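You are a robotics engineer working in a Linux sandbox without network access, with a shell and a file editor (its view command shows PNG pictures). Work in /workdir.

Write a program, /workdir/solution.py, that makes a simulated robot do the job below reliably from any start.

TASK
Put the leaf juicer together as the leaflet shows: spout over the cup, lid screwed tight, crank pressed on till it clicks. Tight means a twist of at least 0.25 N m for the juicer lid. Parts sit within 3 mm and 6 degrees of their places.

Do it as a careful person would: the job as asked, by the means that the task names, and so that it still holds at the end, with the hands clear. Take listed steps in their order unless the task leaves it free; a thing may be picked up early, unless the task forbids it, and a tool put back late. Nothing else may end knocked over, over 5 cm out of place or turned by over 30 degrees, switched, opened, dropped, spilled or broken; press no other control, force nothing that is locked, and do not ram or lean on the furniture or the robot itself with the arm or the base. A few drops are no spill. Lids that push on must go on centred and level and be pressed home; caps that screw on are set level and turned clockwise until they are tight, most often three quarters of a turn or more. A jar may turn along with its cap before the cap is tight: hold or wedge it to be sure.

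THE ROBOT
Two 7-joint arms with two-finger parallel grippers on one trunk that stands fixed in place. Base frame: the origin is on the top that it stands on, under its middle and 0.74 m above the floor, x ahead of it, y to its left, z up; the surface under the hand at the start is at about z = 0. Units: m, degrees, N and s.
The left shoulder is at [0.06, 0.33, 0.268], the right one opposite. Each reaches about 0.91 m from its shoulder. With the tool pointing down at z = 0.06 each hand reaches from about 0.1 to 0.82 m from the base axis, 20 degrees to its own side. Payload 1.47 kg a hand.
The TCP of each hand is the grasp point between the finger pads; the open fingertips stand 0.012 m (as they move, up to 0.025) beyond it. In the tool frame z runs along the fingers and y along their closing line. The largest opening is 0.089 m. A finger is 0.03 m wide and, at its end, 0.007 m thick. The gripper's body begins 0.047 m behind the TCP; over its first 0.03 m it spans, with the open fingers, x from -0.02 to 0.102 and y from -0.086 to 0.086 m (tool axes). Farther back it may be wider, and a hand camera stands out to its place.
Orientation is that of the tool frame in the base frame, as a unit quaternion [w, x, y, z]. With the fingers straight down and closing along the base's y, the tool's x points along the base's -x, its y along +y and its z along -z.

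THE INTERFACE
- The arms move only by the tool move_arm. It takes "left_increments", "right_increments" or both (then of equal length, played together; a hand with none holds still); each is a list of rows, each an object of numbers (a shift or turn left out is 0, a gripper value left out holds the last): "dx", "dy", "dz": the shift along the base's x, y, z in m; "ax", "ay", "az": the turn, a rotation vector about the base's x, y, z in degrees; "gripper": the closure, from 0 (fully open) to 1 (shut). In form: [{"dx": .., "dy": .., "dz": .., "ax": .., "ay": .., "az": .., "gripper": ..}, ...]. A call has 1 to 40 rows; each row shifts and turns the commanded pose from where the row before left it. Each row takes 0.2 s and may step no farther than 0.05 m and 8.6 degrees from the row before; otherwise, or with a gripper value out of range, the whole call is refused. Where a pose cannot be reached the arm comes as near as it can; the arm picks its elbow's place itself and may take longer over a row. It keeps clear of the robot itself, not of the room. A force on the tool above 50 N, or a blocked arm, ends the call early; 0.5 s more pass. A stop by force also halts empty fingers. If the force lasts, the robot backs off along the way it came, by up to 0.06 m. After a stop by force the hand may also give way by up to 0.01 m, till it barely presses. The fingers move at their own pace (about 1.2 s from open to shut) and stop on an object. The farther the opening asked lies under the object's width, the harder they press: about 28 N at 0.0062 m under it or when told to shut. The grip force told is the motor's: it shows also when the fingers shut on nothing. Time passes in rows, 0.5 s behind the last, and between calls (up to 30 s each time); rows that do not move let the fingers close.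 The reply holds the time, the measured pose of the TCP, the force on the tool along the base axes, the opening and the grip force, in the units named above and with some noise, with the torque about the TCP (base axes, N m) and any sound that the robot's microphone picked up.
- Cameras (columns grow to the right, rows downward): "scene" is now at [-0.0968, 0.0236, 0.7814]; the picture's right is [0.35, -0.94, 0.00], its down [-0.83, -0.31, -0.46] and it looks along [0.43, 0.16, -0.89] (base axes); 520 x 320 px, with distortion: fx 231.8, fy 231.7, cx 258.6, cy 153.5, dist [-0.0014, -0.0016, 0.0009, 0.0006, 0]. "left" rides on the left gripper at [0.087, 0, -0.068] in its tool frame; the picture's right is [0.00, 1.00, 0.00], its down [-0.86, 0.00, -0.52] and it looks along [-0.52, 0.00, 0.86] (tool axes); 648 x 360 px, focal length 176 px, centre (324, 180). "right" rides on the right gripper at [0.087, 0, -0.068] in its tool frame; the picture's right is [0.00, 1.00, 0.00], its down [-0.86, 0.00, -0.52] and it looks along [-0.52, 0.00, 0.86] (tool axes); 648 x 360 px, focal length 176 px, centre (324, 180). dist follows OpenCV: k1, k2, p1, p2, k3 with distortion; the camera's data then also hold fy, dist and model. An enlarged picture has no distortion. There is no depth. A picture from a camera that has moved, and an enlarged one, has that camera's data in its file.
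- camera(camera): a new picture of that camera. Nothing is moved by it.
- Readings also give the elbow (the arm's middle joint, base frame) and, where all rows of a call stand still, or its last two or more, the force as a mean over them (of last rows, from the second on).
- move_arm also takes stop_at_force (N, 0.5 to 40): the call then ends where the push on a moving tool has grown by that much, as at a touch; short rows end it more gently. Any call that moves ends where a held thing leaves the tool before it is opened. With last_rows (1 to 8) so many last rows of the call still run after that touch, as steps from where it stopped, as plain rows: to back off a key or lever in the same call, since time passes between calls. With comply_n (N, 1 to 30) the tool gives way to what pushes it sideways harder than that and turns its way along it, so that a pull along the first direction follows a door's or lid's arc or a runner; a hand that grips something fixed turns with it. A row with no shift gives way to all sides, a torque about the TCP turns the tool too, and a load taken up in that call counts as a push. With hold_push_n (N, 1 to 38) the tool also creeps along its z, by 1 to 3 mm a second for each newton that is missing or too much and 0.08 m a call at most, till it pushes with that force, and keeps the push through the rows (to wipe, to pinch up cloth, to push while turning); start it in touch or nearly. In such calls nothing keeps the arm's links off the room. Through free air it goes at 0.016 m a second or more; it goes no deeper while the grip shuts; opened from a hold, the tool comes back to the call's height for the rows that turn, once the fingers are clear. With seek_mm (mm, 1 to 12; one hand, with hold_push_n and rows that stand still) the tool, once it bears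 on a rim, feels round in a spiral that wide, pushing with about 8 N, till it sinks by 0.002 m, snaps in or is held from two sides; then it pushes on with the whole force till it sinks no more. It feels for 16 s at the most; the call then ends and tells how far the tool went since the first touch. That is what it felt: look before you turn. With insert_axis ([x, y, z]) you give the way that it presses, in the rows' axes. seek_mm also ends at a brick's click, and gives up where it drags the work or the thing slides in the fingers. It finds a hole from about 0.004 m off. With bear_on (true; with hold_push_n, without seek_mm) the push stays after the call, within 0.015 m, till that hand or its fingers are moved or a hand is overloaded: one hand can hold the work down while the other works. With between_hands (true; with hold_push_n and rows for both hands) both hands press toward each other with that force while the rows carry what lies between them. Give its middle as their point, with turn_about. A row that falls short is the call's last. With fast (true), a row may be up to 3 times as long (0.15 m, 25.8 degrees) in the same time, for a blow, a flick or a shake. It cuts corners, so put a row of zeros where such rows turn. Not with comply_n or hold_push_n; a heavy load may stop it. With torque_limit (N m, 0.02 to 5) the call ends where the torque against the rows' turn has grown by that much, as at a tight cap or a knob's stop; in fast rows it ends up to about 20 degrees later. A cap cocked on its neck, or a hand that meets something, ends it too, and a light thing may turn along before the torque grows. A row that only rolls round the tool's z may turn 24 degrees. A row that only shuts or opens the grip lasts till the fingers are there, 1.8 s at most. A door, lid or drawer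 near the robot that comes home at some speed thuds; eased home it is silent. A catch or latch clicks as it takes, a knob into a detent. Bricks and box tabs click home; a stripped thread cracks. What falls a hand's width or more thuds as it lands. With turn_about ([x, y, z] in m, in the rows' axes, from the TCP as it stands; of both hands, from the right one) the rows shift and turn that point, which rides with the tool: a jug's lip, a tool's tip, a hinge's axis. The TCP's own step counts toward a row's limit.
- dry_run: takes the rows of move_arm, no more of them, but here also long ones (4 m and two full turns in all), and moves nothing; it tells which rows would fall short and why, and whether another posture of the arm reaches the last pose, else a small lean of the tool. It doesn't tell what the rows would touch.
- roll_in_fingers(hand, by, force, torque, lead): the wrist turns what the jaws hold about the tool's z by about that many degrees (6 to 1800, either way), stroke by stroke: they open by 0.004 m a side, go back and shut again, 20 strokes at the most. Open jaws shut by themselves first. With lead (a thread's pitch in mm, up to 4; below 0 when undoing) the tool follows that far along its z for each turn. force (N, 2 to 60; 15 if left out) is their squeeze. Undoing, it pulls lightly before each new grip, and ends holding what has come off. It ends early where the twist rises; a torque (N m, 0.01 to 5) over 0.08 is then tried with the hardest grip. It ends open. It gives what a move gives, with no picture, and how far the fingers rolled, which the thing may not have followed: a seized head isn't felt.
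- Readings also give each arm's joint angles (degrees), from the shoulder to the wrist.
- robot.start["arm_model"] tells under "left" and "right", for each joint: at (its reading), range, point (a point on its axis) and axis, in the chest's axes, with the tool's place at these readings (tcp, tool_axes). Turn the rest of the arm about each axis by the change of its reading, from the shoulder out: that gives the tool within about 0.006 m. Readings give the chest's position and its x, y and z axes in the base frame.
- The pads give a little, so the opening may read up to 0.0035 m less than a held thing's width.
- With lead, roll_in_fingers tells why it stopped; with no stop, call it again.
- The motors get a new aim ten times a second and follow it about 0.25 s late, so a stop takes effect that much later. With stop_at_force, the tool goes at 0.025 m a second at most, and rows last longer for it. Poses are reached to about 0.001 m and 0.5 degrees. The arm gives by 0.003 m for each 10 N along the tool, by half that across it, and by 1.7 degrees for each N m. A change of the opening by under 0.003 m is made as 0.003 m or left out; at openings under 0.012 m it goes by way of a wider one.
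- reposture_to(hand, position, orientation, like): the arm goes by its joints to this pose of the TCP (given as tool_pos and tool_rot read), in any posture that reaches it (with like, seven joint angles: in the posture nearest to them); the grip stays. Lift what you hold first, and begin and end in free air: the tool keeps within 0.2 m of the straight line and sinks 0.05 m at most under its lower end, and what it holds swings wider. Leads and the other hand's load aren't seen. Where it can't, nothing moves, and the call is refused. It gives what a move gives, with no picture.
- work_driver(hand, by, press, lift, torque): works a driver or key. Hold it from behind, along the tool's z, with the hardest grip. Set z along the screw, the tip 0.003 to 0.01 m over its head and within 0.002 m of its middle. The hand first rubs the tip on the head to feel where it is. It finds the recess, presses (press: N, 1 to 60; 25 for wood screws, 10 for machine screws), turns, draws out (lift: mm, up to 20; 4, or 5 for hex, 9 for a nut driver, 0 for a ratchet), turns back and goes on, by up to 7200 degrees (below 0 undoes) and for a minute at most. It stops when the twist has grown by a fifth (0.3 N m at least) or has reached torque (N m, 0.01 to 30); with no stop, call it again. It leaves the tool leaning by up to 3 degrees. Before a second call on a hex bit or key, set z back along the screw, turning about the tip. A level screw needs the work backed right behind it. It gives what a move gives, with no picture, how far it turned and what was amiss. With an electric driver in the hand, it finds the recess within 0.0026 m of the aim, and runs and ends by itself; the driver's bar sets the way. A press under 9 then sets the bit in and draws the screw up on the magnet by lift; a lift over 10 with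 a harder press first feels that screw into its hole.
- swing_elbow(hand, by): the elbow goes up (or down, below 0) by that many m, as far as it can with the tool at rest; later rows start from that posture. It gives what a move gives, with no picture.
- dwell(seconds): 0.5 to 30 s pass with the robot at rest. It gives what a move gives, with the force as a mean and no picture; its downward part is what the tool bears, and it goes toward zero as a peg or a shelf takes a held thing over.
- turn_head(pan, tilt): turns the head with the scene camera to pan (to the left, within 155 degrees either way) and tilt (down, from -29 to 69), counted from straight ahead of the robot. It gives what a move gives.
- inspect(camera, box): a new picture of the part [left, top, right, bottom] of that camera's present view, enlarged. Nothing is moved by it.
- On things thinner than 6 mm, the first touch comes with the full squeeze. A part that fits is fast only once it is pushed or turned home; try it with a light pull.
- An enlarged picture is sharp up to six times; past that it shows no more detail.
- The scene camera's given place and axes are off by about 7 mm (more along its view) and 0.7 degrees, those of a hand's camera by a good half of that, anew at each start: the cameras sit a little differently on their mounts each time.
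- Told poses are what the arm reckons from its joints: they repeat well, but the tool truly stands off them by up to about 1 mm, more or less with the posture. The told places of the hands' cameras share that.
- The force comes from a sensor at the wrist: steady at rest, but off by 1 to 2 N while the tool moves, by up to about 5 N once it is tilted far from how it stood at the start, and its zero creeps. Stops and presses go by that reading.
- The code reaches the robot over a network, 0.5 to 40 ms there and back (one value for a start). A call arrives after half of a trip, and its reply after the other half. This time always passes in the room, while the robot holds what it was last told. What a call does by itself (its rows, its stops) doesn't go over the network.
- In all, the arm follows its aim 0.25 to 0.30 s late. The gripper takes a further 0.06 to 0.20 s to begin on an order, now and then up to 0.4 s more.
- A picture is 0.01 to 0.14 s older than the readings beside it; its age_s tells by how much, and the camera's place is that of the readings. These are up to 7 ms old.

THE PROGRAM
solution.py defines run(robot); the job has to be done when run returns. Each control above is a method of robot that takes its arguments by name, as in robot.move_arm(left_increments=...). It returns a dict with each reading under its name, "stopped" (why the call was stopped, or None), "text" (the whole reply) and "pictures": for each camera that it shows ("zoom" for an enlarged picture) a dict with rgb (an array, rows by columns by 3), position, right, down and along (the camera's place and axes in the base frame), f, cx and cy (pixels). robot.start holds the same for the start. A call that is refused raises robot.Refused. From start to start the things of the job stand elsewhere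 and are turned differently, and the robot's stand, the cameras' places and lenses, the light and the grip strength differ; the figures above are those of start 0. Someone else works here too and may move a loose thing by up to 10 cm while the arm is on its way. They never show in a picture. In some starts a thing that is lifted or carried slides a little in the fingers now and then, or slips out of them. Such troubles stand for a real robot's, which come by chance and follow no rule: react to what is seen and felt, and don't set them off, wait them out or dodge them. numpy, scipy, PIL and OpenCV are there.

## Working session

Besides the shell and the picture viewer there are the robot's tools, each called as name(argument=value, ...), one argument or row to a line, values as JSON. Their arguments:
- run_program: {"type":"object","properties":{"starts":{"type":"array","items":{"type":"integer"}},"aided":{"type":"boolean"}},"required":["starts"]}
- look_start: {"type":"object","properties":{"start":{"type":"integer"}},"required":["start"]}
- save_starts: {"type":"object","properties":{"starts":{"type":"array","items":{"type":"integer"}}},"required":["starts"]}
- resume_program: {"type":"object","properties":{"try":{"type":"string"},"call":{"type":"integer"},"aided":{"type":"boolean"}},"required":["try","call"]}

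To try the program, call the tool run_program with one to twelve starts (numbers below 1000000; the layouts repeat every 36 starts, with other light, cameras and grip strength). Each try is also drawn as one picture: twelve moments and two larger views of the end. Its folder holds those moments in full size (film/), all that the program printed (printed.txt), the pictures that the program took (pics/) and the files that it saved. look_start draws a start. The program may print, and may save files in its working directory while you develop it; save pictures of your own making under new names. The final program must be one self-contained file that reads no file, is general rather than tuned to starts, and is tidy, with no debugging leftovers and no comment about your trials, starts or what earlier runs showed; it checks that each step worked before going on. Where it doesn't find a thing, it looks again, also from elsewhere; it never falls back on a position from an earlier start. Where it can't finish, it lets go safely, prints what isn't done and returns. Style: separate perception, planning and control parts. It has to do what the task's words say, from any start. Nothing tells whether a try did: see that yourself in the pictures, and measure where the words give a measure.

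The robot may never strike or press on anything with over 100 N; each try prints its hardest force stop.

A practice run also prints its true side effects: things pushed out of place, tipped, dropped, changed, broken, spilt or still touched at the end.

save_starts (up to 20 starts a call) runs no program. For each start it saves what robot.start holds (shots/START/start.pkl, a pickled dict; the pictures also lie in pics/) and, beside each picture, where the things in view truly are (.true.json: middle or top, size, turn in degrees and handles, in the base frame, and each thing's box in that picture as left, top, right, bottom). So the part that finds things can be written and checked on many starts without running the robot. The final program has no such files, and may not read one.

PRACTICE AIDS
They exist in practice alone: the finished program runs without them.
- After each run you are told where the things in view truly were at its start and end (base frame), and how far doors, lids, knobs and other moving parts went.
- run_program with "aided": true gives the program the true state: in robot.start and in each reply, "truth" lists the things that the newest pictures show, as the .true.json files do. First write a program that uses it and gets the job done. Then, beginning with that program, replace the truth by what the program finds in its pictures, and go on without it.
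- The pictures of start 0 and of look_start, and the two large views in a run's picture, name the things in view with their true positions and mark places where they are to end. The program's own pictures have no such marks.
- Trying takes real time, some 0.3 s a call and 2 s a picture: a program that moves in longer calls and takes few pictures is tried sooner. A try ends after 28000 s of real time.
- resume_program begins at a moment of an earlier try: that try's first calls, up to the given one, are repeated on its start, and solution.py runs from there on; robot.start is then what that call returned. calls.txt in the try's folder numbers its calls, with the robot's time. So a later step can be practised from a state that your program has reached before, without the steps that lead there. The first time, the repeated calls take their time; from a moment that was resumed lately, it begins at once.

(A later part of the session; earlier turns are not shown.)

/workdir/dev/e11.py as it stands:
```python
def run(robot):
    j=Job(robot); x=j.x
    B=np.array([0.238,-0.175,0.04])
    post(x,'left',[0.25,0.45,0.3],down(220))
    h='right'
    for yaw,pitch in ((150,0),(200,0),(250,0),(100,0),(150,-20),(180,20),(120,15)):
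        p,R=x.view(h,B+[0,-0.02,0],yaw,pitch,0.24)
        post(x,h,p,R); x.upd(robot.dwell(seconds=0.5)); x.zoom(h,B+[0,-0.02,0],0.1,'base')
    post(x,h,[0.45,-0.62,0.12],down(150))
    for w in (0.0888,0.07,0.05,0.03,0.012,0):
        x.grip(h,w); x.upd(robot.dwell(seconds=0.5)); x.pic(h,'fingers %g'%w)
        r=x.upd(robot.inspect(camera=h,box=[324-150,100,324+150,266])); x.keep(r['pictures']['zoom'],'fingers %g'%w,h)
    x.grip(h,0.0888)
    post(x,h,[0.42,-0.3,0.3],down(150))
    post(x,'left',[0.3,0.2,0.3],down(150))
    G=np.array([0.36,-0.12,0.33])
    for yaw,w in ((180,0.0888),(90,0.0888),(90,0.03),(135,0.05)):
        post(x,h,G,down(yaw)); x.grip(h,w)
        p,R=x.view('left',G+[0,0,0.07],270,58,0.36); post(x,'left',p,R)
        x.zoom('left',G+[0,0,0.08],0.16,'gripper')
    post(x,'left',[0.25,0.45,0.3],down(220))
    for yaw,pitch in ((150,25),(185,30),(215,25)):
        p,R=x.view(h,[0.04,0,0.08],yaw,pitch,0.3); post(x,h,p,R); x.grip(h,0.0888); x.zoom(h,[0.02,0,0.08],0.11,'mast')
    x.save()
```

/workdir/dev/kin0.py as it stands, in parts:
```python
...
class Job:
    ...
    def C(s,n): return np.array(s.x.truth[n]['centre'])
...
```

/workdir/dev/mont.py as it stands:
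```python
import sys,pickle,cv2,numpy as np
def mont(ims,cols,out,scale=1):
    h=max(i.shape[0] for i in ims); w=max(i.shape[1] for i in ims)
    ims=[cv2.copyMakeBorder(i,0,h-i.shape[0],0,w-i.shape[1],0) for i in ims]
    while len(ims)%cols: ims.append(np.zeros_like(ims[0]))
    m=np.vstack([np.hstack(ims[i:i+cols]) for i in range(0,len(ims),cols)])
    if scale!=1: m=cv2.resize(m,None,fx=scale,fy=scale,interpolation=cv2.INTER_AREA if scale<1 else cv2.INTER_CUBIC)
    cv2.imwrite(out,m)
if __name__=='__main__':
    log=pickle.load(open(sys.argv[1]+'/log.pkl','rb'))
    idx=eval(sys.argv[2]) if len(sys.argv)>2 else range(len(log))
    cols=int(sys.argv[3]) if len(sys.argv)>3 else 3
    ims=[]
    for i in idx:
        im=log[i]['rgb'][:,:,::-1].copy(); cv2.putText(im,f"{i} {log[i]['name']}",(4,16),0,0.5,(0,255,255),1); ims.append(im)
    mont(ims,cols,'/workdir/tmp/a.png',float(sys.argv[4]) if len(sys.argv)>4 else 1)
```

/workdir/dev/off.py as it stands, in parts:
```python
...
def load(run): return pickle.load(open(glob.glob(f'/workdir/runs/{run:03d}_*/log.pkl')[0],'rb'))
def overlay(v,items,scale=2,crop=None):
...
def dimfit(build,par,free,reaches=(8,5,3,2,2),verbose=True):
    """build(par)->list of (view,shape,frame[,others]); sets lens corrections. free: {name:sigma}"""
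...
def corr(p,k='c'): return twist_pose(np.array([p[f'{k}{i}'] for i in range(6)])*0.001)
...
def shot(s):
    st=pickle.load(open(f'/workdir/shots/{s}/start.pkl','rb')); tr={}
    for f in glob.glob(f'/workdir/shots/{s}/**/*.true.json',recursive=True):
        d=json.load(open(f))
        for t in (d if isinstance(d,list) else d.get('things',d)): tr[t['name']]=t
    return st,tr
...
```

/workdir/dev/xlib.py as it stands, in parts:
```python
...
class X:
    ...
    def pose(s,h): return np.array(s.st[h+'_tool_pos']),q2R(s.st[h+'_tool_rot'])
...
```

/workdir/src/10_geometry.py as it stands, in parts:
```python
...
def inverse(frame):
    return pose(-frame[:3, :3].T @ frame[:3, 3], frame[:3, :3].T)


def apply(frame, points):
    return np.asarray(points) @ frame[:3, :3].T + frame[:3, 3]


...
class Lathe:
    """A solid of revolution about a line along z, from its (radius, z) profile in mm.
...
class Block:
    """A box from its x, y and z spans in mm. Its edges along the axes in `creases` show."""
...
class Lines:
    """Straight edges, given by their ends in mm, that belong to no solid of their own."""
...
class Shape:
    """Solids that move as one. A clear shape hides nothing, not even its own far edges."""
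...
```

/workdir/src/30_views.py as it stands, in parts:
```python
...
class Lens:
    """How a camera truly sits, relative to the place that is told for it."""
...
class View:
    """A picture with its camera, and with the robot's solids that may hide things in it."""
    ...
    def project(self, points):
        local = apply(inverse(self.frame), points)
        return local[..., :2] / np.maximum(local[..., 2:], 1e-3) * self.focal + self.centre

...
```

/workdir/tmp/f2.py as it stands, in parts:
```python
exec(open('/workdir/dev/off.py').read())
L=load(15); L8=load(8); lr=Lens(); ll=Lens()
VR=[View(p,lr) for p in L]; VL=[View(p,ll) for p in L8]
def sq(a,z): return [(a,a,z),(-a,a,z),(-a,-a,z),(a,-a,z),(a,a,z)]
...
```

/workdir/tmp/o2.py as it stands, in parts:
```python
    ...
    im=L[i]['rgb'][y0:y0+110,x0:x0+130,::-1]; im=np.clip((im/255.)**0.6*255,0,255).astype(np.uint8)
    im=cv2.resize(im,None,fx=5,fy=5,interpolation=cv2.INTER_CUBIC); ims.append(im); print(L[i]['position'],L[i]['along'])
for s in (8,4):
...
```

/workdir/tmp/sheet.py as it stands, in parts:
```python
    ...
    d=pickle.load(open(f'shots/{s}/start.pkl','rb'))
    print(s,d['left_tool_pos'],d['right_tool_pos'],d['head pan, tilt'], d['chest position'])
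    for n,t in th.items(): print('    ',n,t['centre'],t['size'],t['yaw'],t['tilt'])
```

View /workdir/tmp/a.png

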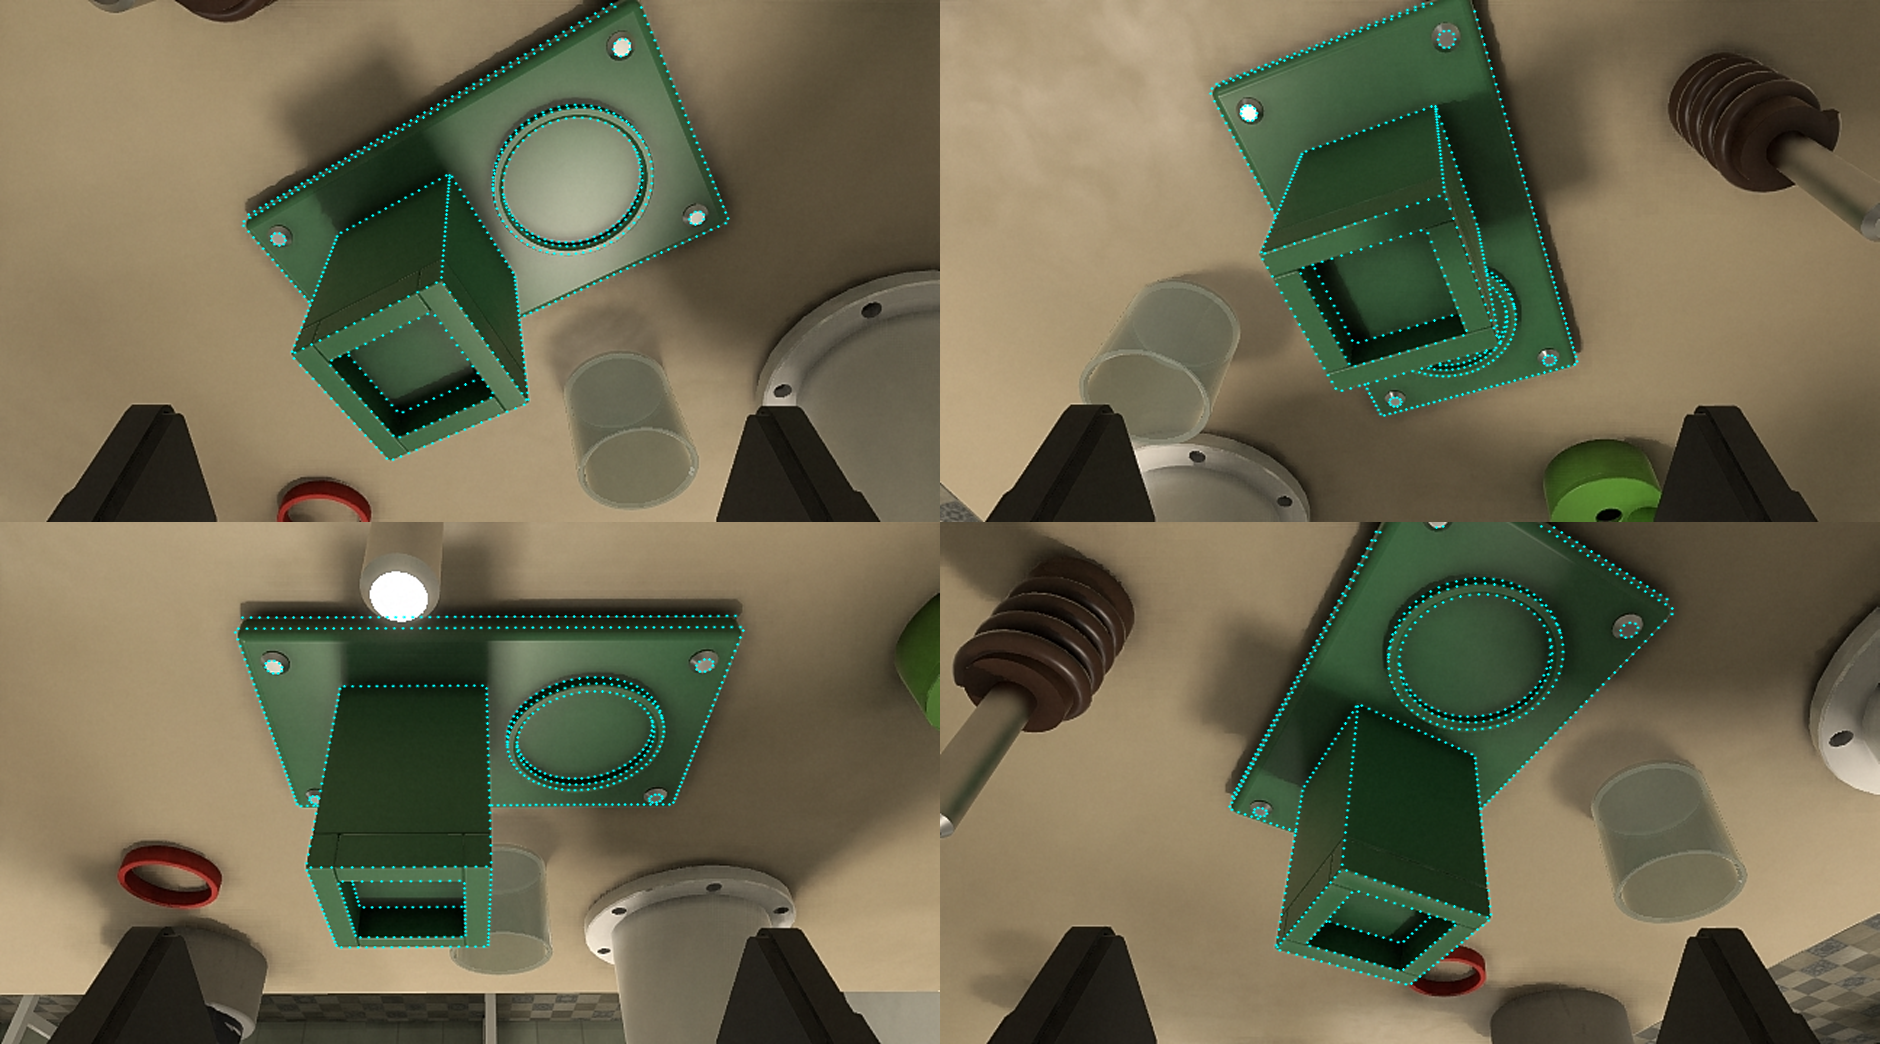

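```bash
cd /workdir; cat > tmp/f3.py <<'E'
exec(open('/workdir/tmp/f2.py').read().split("if __name__")[0])
par=pickle.load(open('/workdir/tmp/par2.pkl','rb'))
par.update(o=27,i=19,h=90,f=78,t=12,x0=-60,x1=116,py=50,s0=-48,s1=104,sy=38,left=0)
par=dimfit(build,par,{**{f'r{i}':8 for i in range(6)},'bx':2,'by':2,'byaw':1,'ro':1,'ri':1,'rh':1,'rx':1,'z0':1,'pt':1,'sh':1},(3,2,2))
par['left']=1
par=dimfit(build,par,{**{f'l{i}':8 for i in range(6)},'lx':1,'ly':1,'lz':1},(3,2,2))
pickle.dump(par,open('/workdir/tmp/par3.pkl','wb'))
def tipz(w): return 12-42.04+np.sqrt(55**2-(w/2-8.9)**2)
def toolpose(st,h): q=st[h+'_tool_rot']; return pose(st[h+'_tool_pos'],Rotation.from_quat(q,scalar_first=True).as_matrix())
def finger(p,w):
    t=tipz(w); out=[]
    for s in (1,-1):
        y=lambda d:s*(w/2+d)
        out+=[[(p['ax'],y(p['ay']),t-4),(p['ax'],y(p['ay']),t-9)],[(p['bx_'],y(p['by_']),t-16),(p['bx_'],y(p['by_']),t-34)],
          [(13,y(2.5),t+p['cz']),(13,y(6),t+p['cz'])]]
        if w>20: out+=[[(9,y(p['dy']),t+p['dz']),(-9,y(p['dy']),t+p['dz'])],[(p['ex'],y(p['ey']),t-7),(p['ex'],y(p['ey']),t-34)]]
    return Lines(*out)
class Bare:
    def __init__(s,l): s.drawn=(l,); s.clear=True
    visible_edges=Shape.visible_edges
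def build2(p):
    return [(VR[i],Bare(finger(p,1000*L[i]['st']['right_opening'])),toolpose(L[i]['st'],'right')) for i in range(7,17)]
fp=dict(ax=15,ay=7,bx_=9,by_=14,cz=0,dy=0,dz=-1,ex=-15,ey=0)
print([L[i]['st']['right_opening'] for i in range(7,19)])
for i in (7,8,19):
    h=L[i]['cam']; print(inverse(toolpose(L[i]['st'],h))@View(L[i],Lens()).told*1000)
fp=dimfit(build2,fp,{k:2 for k in fp},(6,4,3,2))
b=build2(fp)
def ov(v,s,f):
    im=np.clip((v.rgb[:,:,::-1]/255.)**0.55*255,0,255).astype(np.uint8); im=cv2.resize(im,None,fx=2.6,fy=2.6,interpolation=cv2.INTER_CUBIC)
    P,T=s.visible_edges(f,v.eye,1.5*MM)
    for u in (v.project(apply(f,P))+0.5)*2.6-0.5: cv2.circle(im,(int(u[0]*16),int(u[1]*16)),16,(255,255,0),-1,cv2.LINE_AA,4)
    return im[500:]
mont([ov(*b[i]) for i in (0,1,5,7)],1,'/workdir/tmp/a.png')
E
python3 tmp/f3.py
```

```text
inl 0.84 r0=1.12(0.58)  r1=-1.62(0.39)  r2=5.35(0.22)  r3=3.76(1.70)  r4=-1.99(2.43)  r5=0.78(3.47)  bx=238.33(0.11)  by=-173.94(0.09)  byaw=-90.00(0.24)  ro=30.77(0.09)  ri=27.03(0.10)  rh=15.62(0.25)  rx=66.56(0.14)  z0=2.29(0.39)  pt=8.78(0.26)  sh=14.77(0.36)
inl 0.78 l0=4.30(0.25)  l1=-0.83(0.48)  l2=-12.62(0.51)  l3=-2.79(1.17)  l4=-0.52(0.80)  l5=1.24(0.94)  lx=236.83(0.09)  ly=-174.74(0.10)  lz=-1.08(0.51)
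[0.0888, 0.0888, 0.07, 0.07, 0.05, 0.05, 0.03, 0.03, 0.012, 0.012, 0.0, 0.0]
[[   2.62 -855.95 -517.06   86.15]
 [1000.      2.56    0.82   -0.73]
 [   0.63 -517.06  855.95  -67.67]
 [   0.      0.      0.   1000.  ]]
[[   2.64 -855.95 -517.05   86.15]
 [1000.      2.56    0.87   -0.73]
 [   0.58 -517.06  855.95  -67.67]
 [   0.      0.      0.   1000.  ]]
[[   0.93 -856.19 -516.66   85.28]
 [1000.     -0.12    2.01   -0.62]
 [  -1.78 -516.66  856.19  -66.48]
 [   0.      0.      0.   1000.  ]]
inl 0.59 ax=15.59(1.20)  ay=6.56(0.63)  bx_=8.72(0.55)  by_=14.93(0.29)  cz=1.02(0.32)  dy=-0.92(0.27)  dz=-2.15(0.66)  ex=-14.28(1.27)  ey=-0.79(0.35)
```

View /workdir/tmp/a.png

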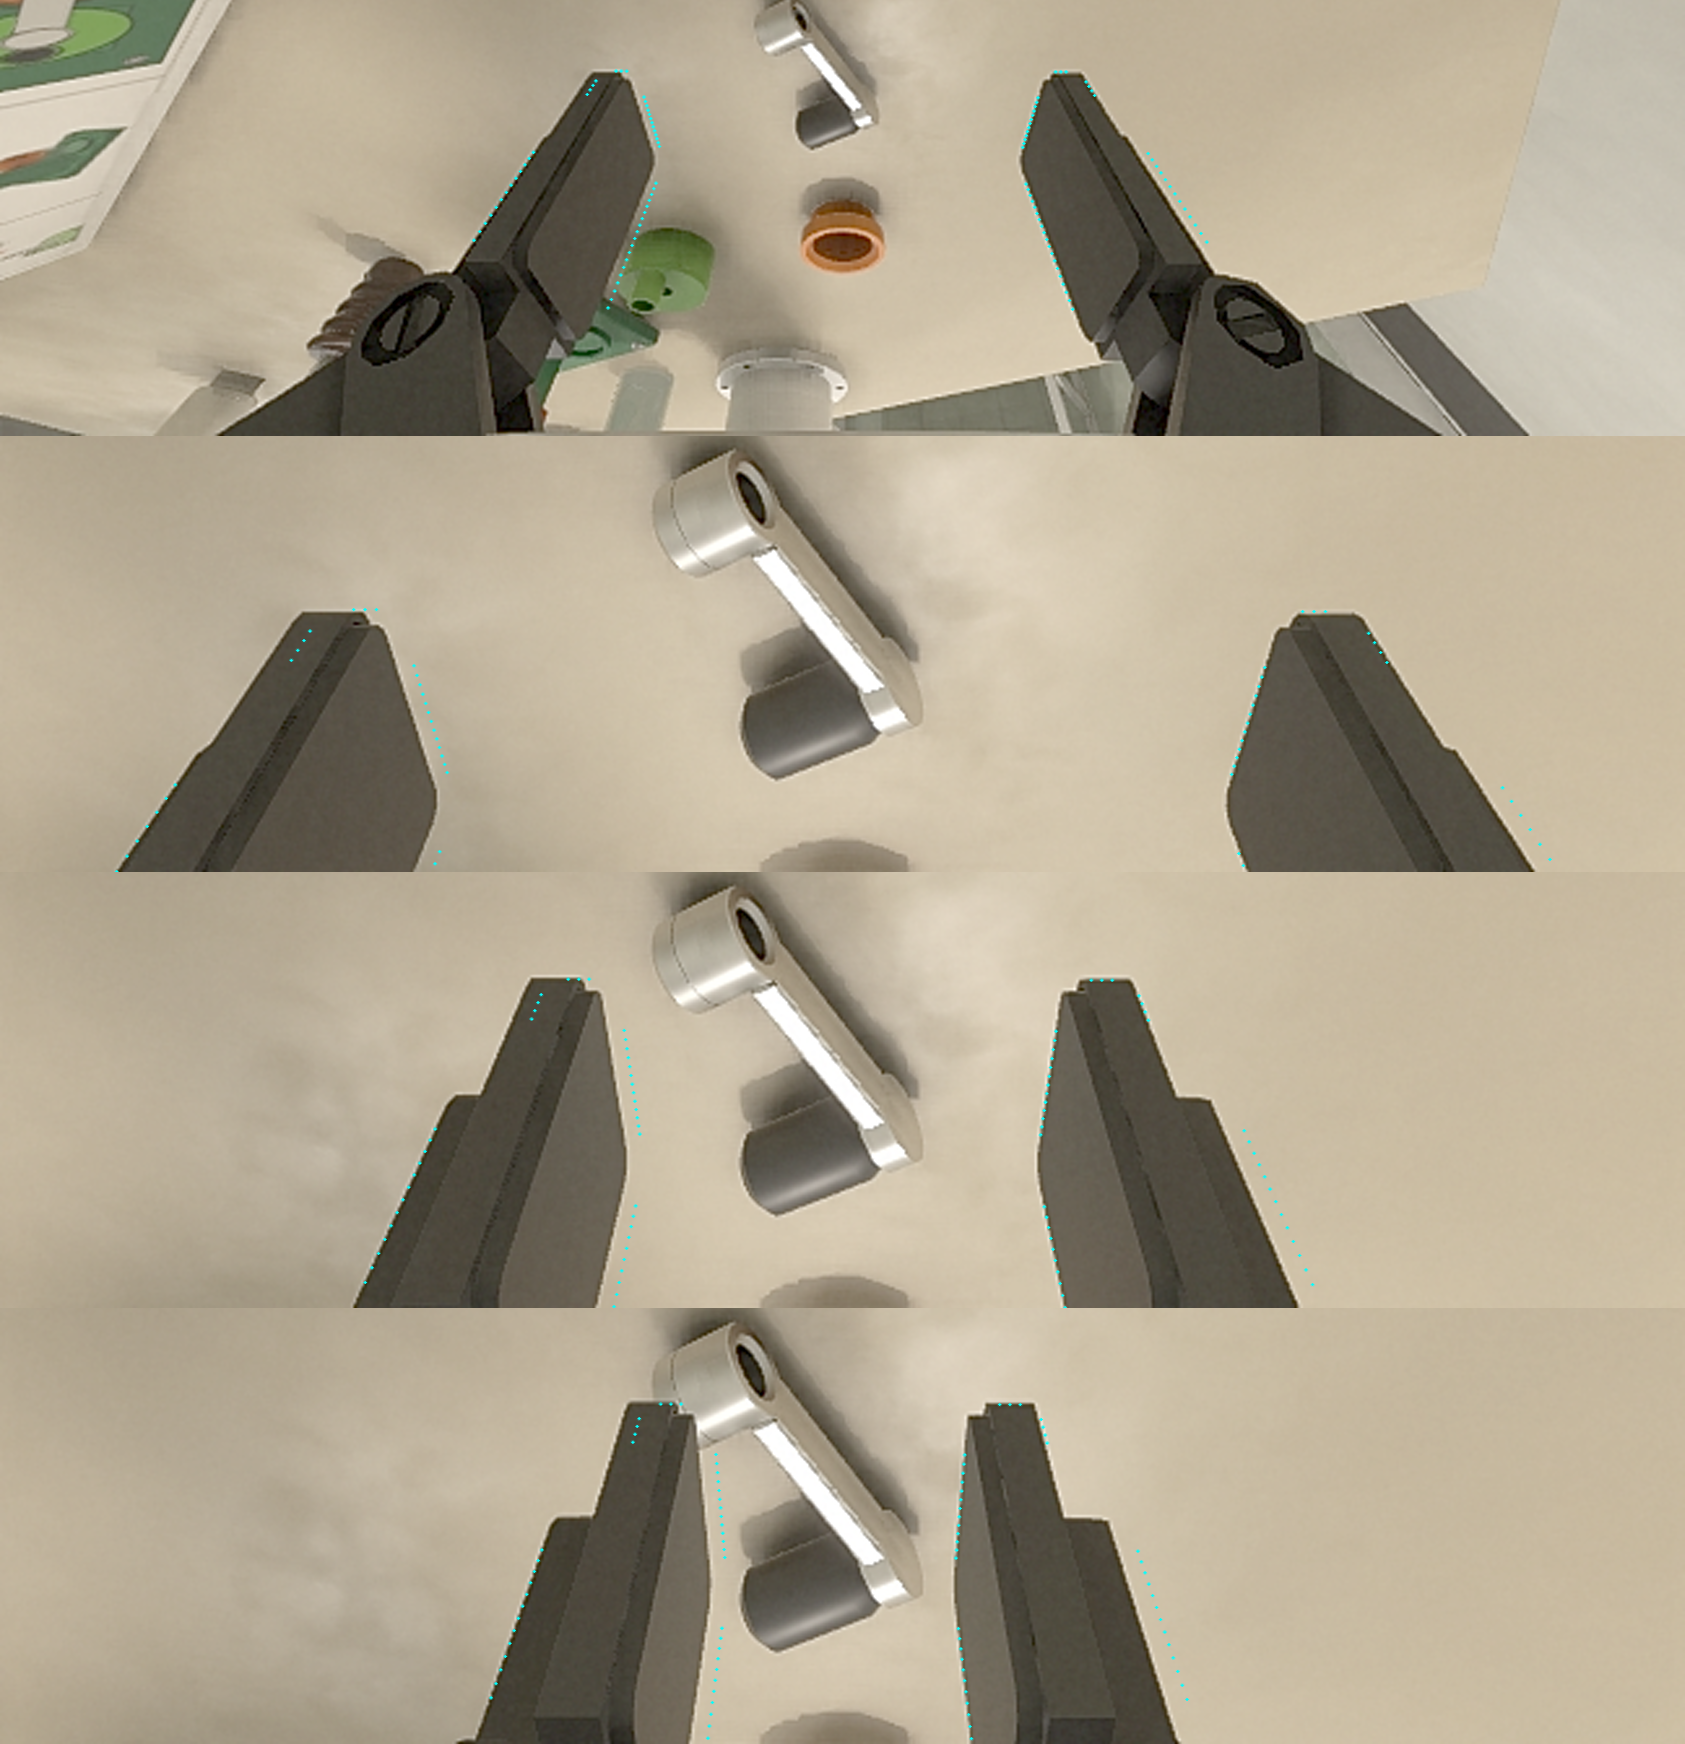

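```bash
cd /workdir; cat >> dev/off.py <<'E'
def toolpose(st,h): q=st[h+'_tool_rot']; return pose(st[h+'_tool_pos'],Rotation.from_quat(q,scalar_first=True).as_matrix())
E
cat > tmp/o3.py <<'E'
exec(open('/workdir/dev/off.py').read())
a=np.radians(31.13); NOM=pose([0.087,0,-0.068],np.array([[0,1,0],[-np.cos(a),0,-np.sin(a)],[-np.sin(a),0,np.cos(a)]]).T)
def rep(tag,st,h,p):
    T=toolpose(st,h); C=View(p,Lens()).told; E=inverse(T)@C@inverse(NOM); W=C@inverse(T@NOM)
    print(tag,h,'cam in tool',((inverse(T)@C)[:3,3]-NOM[:3,3])*1000,'rot',Rotation.from_matrix(E[:3,:3]).as_rotvec()*1000,'world',(C[:3,3]-(T@NOM)[:3,3])*1000,Rotation.from_matrix(W[:3,:3]).as_rotvec()*1000)
for i,p in enumerate(load(15)): rep(i,p['st'],p['cam'],p)
for s in range(5):
    st,_=shot(s)
    for h in('left','right'): rep(s,st,h,st['pictures'][h])
p=load(15)[7]; print(p['position'],p['right'],p['st']['right_tool_rot'],p['st']['right_tool_pos'])
E
python3 tmp/o3.py
```

```text
0 right cam in tool [-0.87 -0.83  0.21] rot [-0.87  0.68 -2.2 ] world [-0.33  1.16 -0.21] [-1.1  -0.15  2.2 ]
1 right cam in tool [ 0.04 -0.74  0.21] rot [ 1.01  1.57 -1.44] world [-0.21  0.71 -0.21] [ 1.48 -1.13  1.45]
2 right cam in tool [ 0.43 -0.07  0.16] rot [ 0.71  1.33 -0.86] world [ 0.08  0.43 -0.16] [1.49 0.22 0.86]
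3 right cam in tool [-1.31 -0.06  0.1 ] rot [ 1.2  -0.48 -1.75] world [-0.16  1.3  -0.1 ] [ 0.68 -1.1   1.75]
4 right cam in tool [-0.72 -0.8   0.  ] rot [ 2.14  0.06 -1.45] world [-0.19  1.03 -0.25] [ 1.29 -0.81  2.09]
5 right cam in tool [-0.6  -0.79  0.19] rot [-1.66  1.96  0.27] world [-0.63  0.79  0.02] [-1.65 -1.95  0.32]
6 right cam in tool [-1.27 -0.68  0.45] rot [ 1.07  0.07 -2.19] world [-0.08  1.51 -0.11] [ 0.74 -1.42  1.84]
7 right cam in tool [-0.85 -0.73  0.33] rot [ 0.63 -0.09 -2.62] world [-0.37  1.05 -0.34] [ 0.58 -0.24  2.62]
8 right cam in tool [-0.85 -0.73  0.33] rot [ 0.58 -0.09 -2.64] world [-0.37  1.05 -0.34] [ 0.53 -0.21  2.64]
9 right cam in tool [-0.76 -0.78  0.23] rot [ 0.58 -0.04 -2.62] world [-0.27  1.05 -0.24] [ 0.51 -0.25  2.62]
10 right cam in tool [-0.76 -0.78  0.23] rot [ 0.58 -0.04 -2.62] world [-0.27  1.05 -0.24] [ 0.51 -0.25  2.62]
11 right cam in tool [-0.76 -0.78  0.23] rot [ 0.58 -0.04 -2.62] world [-0.27  1.05 -0.24] [ 0.51 -0.25  2.62]
12 right cam in tool [-0.76 -0.78  0.23] rot [ 0.58 -0.04 -2.62] world [-0.27  1.05 -0.24] [ 0.51 -0.25  2.62]
13 right cam in tool [-0.76 -0.78  0.33] rot [ 0.63 -0.08 -2.49] world [-0.27  1.05 -0.34] [ 0.57 -0.25  2.49]
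14 right cam in tool [-0.76 -0.78  0.33] rot [ 0.63 -0.08 -2.49] world [-0.27  1.05 -0.34] [ 0.57 -0.25  2.49]
15 right cam in tool [-0.76 -0.78  0.33] rot [ 0.64 -0.05 -2.51] world [-0.27  1.05 -0.34] [ 0.57 -0.27  2.52]
16 right cam in tool [-0.76 -0.78  0.33] rot [ 0.58 -0.04 -2.62] world [-0.27  1.05 -0.34] [ 0.51 -0.25  2.62]
17 right cam in tool [-0.85 -0.73  0.33] rot [ 0.54 -0.05 -2.52] world [-0.37  1.05 -0.34] [ 0.49 -0.22  2.52]
18 right cam in tool [-0.85 -0.73  0.33] rot [ 0.54 -0.05 -2.52] world [-0.37  1.05 -0.34] [ 0.49 -0.22  2.52]
19 left cam in tool [-1.72 -0.62  1.52] rot [-1.78  0.37 -0.93] world [-0.62 -2.2   0.66] [ 0.38 -0.16  2.  ]
20 left cam in tool [-1.6  -0.65  1.68] rot [-0.91 -1.65 -0.6 ] world [-0.65 -2.27  0.46] [-1.65  0.03  1.09]
21 left cam in tool [-1.6  -0.65  1.68] rot [-0.93 -1.65 -0.56] world [-0.65 -2.27  0.46] [-1.65 -0.02  1.09]
22 left cam in tool [-1.6  -0.55  1.68] rot [-0.93 -1.65 -0.56] world [-0.55 -2.27  0.46] [-1.65 -0.02  1.09]
23 right cam in tool [-0.79 -0.9   0.28] rot [-0.83 -0.31 -2.34] world [-0.27  1.19  0.08] [0.36 0.16 2.47]
24 right cam in tool [-0.06 -1.06  0.38] rot [-1.57  1.6  -0.3 ] world [-0.33  1.04 -0.3 ] [-1.06 -1.69  1.05]
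25 right cam in tool [ 0.08 -1.14  0.08] rot [-1.26  0.62 -2.14] world [-0.62  0.96 -0.1 ] [ 0.17 -0.65  2.47]
0 left cam in tool [-0.8  -0.91 -0.3 ] rot [-0.74 -0.01 -0.96] world [ 0.8  -0.91  0.3 ] [ 0.74 -0.01  0.96]
0 right cam in tool [ 0.16 -1.1   0.03] rot [-0.5   1.71  0.62] world [-0.16 -1.1  -0.03] [ 0.5   1.71 -0.62]
1 left cam in tool [-1.4  -0.77 -0.4 ] rot [ 1.55 -0.02 -0.59] world [ 1.4  -0.77  0.4 ] [-1.55 -0.01  0.59]
1 right cam in tool [-0.27 -1.27  0.07] rot [ 1.87 -0.27  0.73] world [ 0.26 -1.27 -0.07] [-1.87 -0.26 -0.72]
2 left cam in tool [ 0.3  0.8 -0.4] rot [0.59 0.07 0.59] world [-0.3  0.8  0.4] [-0.59  0.07 -0.59]
2 right cam in tool [-0.66  1.2  -0.03] rot [ 0.44 -0.71  1.32] world [0.66 1.2  0.03] [-0.44 -0.71 -1.32]
3 left cam in tool [ 0.64 -0.68 -0.32] rot [-0.54 -1.97  0.05] world [-0.64 -0.67  0.33] [ 0.53 -1.97 -0.05]
3 right cam in tool [0.7  0.42 0.6 ] rot [ 0.68 -0.74 -0.2 ] world [-0.7   0.43 -0.6 ] [-0.68 -0.73  0.2 ]
4 left cam in tool [ 0.3   0.56 -0.4 ] rot [-0.71  0.71 -0.4 ] world [-0.3   0.56  0.4 ] [0.71 0.71 0.39]
4 right cam in tool [-0.83  1.06  0.23] rot [ 1.38  1.27 -0.73] world [ 0.84  1.06 -0.23] [-1.38  1.27  0.72]
[ 0.52 -0.66  0.19] [-0.5  -0.87 -0.  ] [0.0, 0.966, -0.259, 0.002] [0.4496, -0.62, 0.1203]
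```

```bash
cd /workdir; cat >> dev/off.py <<'E'
_a=np.radians(31.13); NOM=pose([0.087,0,-0.068],np.array([[0,1,0],[-np.cos(_a),0,-np.sin(_a)],[-np.sin(_a),0,np.cos(_a)]]).T)
def HV(p,lens):
    v=View(p,lens); v.told=toolpose(p['st'],p['cam'])@NOM; return v
E
sed -i 's/VR=\[View(p,lr) for p in L\]; VL=\[View(p,ll) for p in L8\]/VR=[HV(p,lr) for p in L]; VL=[HV(p,ll) for p in L8]/' tmp/f2.py; python3 tmp/f2.py; python3 tmp/f3.py | grep inl
```

```text
inl 0.58 r0=0.52(0.67)  r1=-1.54(0.45)  r2=4.91(0.22)  r3=3.60(1.91)  r4=2.30(2.84)  r5=-0.57(4.05)  bx=238.06(0.13)  by=-174.99(0.09)  byaw=-89.78(0.28)
inl 0.84 r0=1.50(0.61)  r1=-1.06(0.52)  r2=4.92(2.05)  r3=4.59(1.98)  r4=-2.54(2.55)  r5=0.57(3.52)  bx=238.18(0.11)  by=-174.95(0.20)  byaw=-90.12(0.24)  o=27.01(0.24)  i=19.09(0.20)  h=90.44(0.54)  f=78.74(0.53)  x0=-59.86(0.57)  x1=115.82(1.01)  py=50.28(0.45)  s0=-48.27(0.54)  s1=103.96(0.93)  sy=38.32(0.40)  ro=30.87(0.29)  ri=27.14(0.26)  rh=15.74(0.38)  rx=66.74(0.59)  sr=4.99(1.78)  sr2=2.90(0.16)  sh=15.02(0.48)  sh0=12.99(1.77)  z0=2.45(0.52)  pt=9.53(0.43)  t=12.34(0.41)
inl 0.81 l0=4.80(0.24)  l1=0.27(0.46)  l2=-11.71(0.47)  l3=-1.69(1.15)  l4=-1.56(0.76)  l5=0.56(0.91)  lx=237.53(0.09)  ly=-175.15(0.10)  lz=-0.85(0.49)
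inl 0.82 r0=1.69(0.58)  r1=-1.21(0.39)  r2=5.74(0.22)  r3=4.76(1.71)  r4=-3.33(2.47)  r5=2.93(3.43)  bx=238.24(0.11)  by=-174.95(0.09)  byaw=-90.27(0.24)  ro=30.82(0.11)  ri=27.05(0.10)  rh=15.66(0.26)  rx=66.68(0.14)  z0=2.19(0.37)  pt=8.97(0.25)  sh=14.90(0.38)
inl 0.77 l0=4.91(0.25)  l1=0.20(0.47)  l2=-10.84(0.48)  l3=-0.90(1.20)  l4=-1.70(0.80)  l5=1.84(0.97)  lx=237.63(0.09)  ly=-175.23(0.10)  lz=-0.95(0.49)
inl 0.94 ax=16.69(0.78)  ay=7.05(0.36)  bx_=9.41(0.50)  by_=13.77(0.23)  cz=1.29(0.33)  dy=0.03(0.21)  dz=-2.19(0.50)  ex=-13.94(1.10)  ey=0.15(0.31)
```

View /workdir/tmp/a.png

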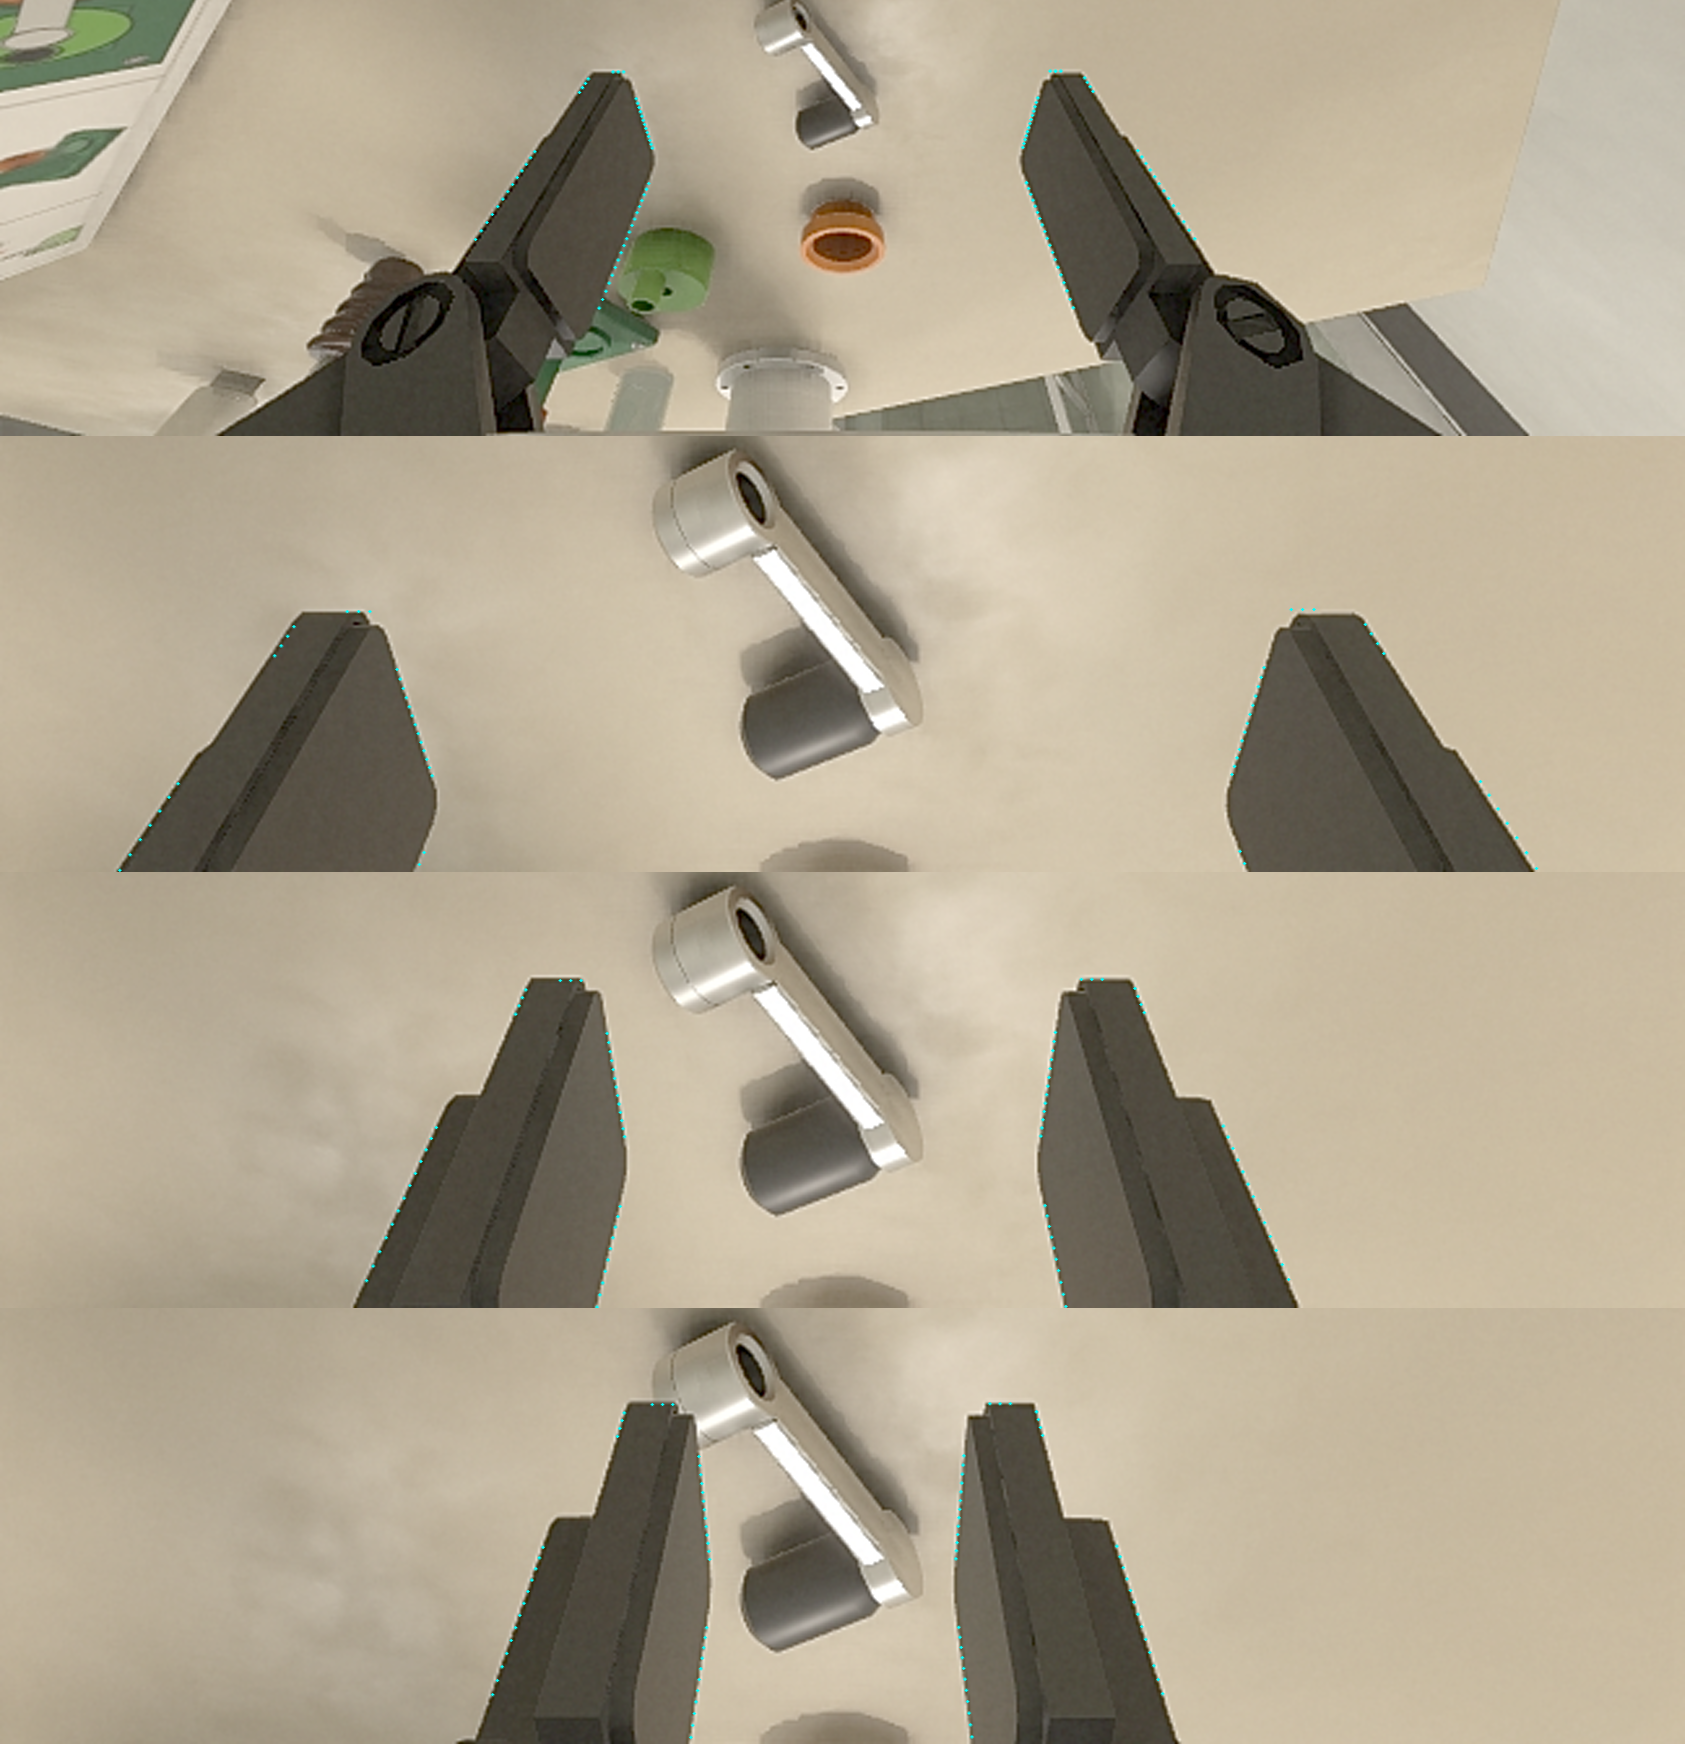

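```bash
cd /workdir; cat > tmp/o4.py <<'E'
exec(open('/workdir/dev/off.py').read())
par=pickle.load(open('/workdir/tmp/par3.pkl','rb')); lr=Lens(); ll=Lens(); lr.correction=corr(par,'r'); ll.correction=corr(par,'l')
L=load(15); ims=[]
def grid(v,F,ax,r1,r2,res=0.5):
    A,B=np.meshgrid(np.arange(*r1,res),np.arange(*r2,res)); P=np.zeros(A.shape+(3,)); P[...,ax[0]]=A; P[...,ax[1]]=B
    im=cv2.remap(np.clip((v.rgb[:,:,::-1]/255.)**0.6*255,0,255).astype(np.uint8),v.project(apply(F,P*MM)).astype(np.float32),None,cv2.INTER_CUBIC)
    for a in range(-200,200,20):
        for b in range(-260,200,20):
            if r1[0]<a<r1[1] and r2[0]<b<r2[1]:
                u=(int((a-r1[0])/res),int((b-r2[0])/res)); cv2.circle(im,u,2 if a and b else 3,(0,0,255) if a%100 and b%100 else (255,0,0),-1)
    return im
for i,ax in ((19,(0,2)),(20,(1,2)),(21,(1,2))):
    ims.append(grid(HV(L[i],ll),toolpose(L[i]['st'],'right'),ax,(-120,120),(-230,40),0.4))
mont(ims,3,'/workdir/tmp/a.png')
mast=Shape(Lathe([(0,0),(50,0),(50,45),(0,45)]),Block((-150,82),(-25,25),(90,108)),Block((-36,36),(-30,30),(45,60)),Lathe([(17,108),(17,400)]))
def mb(p): return [(HV(L[i],lr),Shape(Lathe([(0,0),(p['r'],0),(p['r'],p['h']),(0,p['h'])]),Block((-100,p['x']),(-p['y'],p['y']),(p['z0'],p['z1'])),Lathe([(p['pr'],p['z1']),(p['pr'],400)],at=(p['px'],0))),np.eye(4)) for i in (23,24,25)]
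mp=dimfit(mb,dict(r=50,h=45,x=82,y=25,z0=90,z1=108,pr=17,px=0),dict(r=3,h=8,x=5,y=3,z0=8,z1=8,pr=3,px=3),(20,12,8,4,3))
mont([overlay(v,[(s,f)],1) for v,s,f in mb(mp)],3,'/workdir/tmp/b.png')
E
python3 tmp/o4.py
```

```text
inl 0.62 r=50.03(0.18)  h=51.47(0.41)  x=72.69(0.52)  y=26.00(0.18)  z0=88.13(0.41)  z1=106.62(0.24)  pr=16.05(0.31)  px=-3.43(0.74)
```

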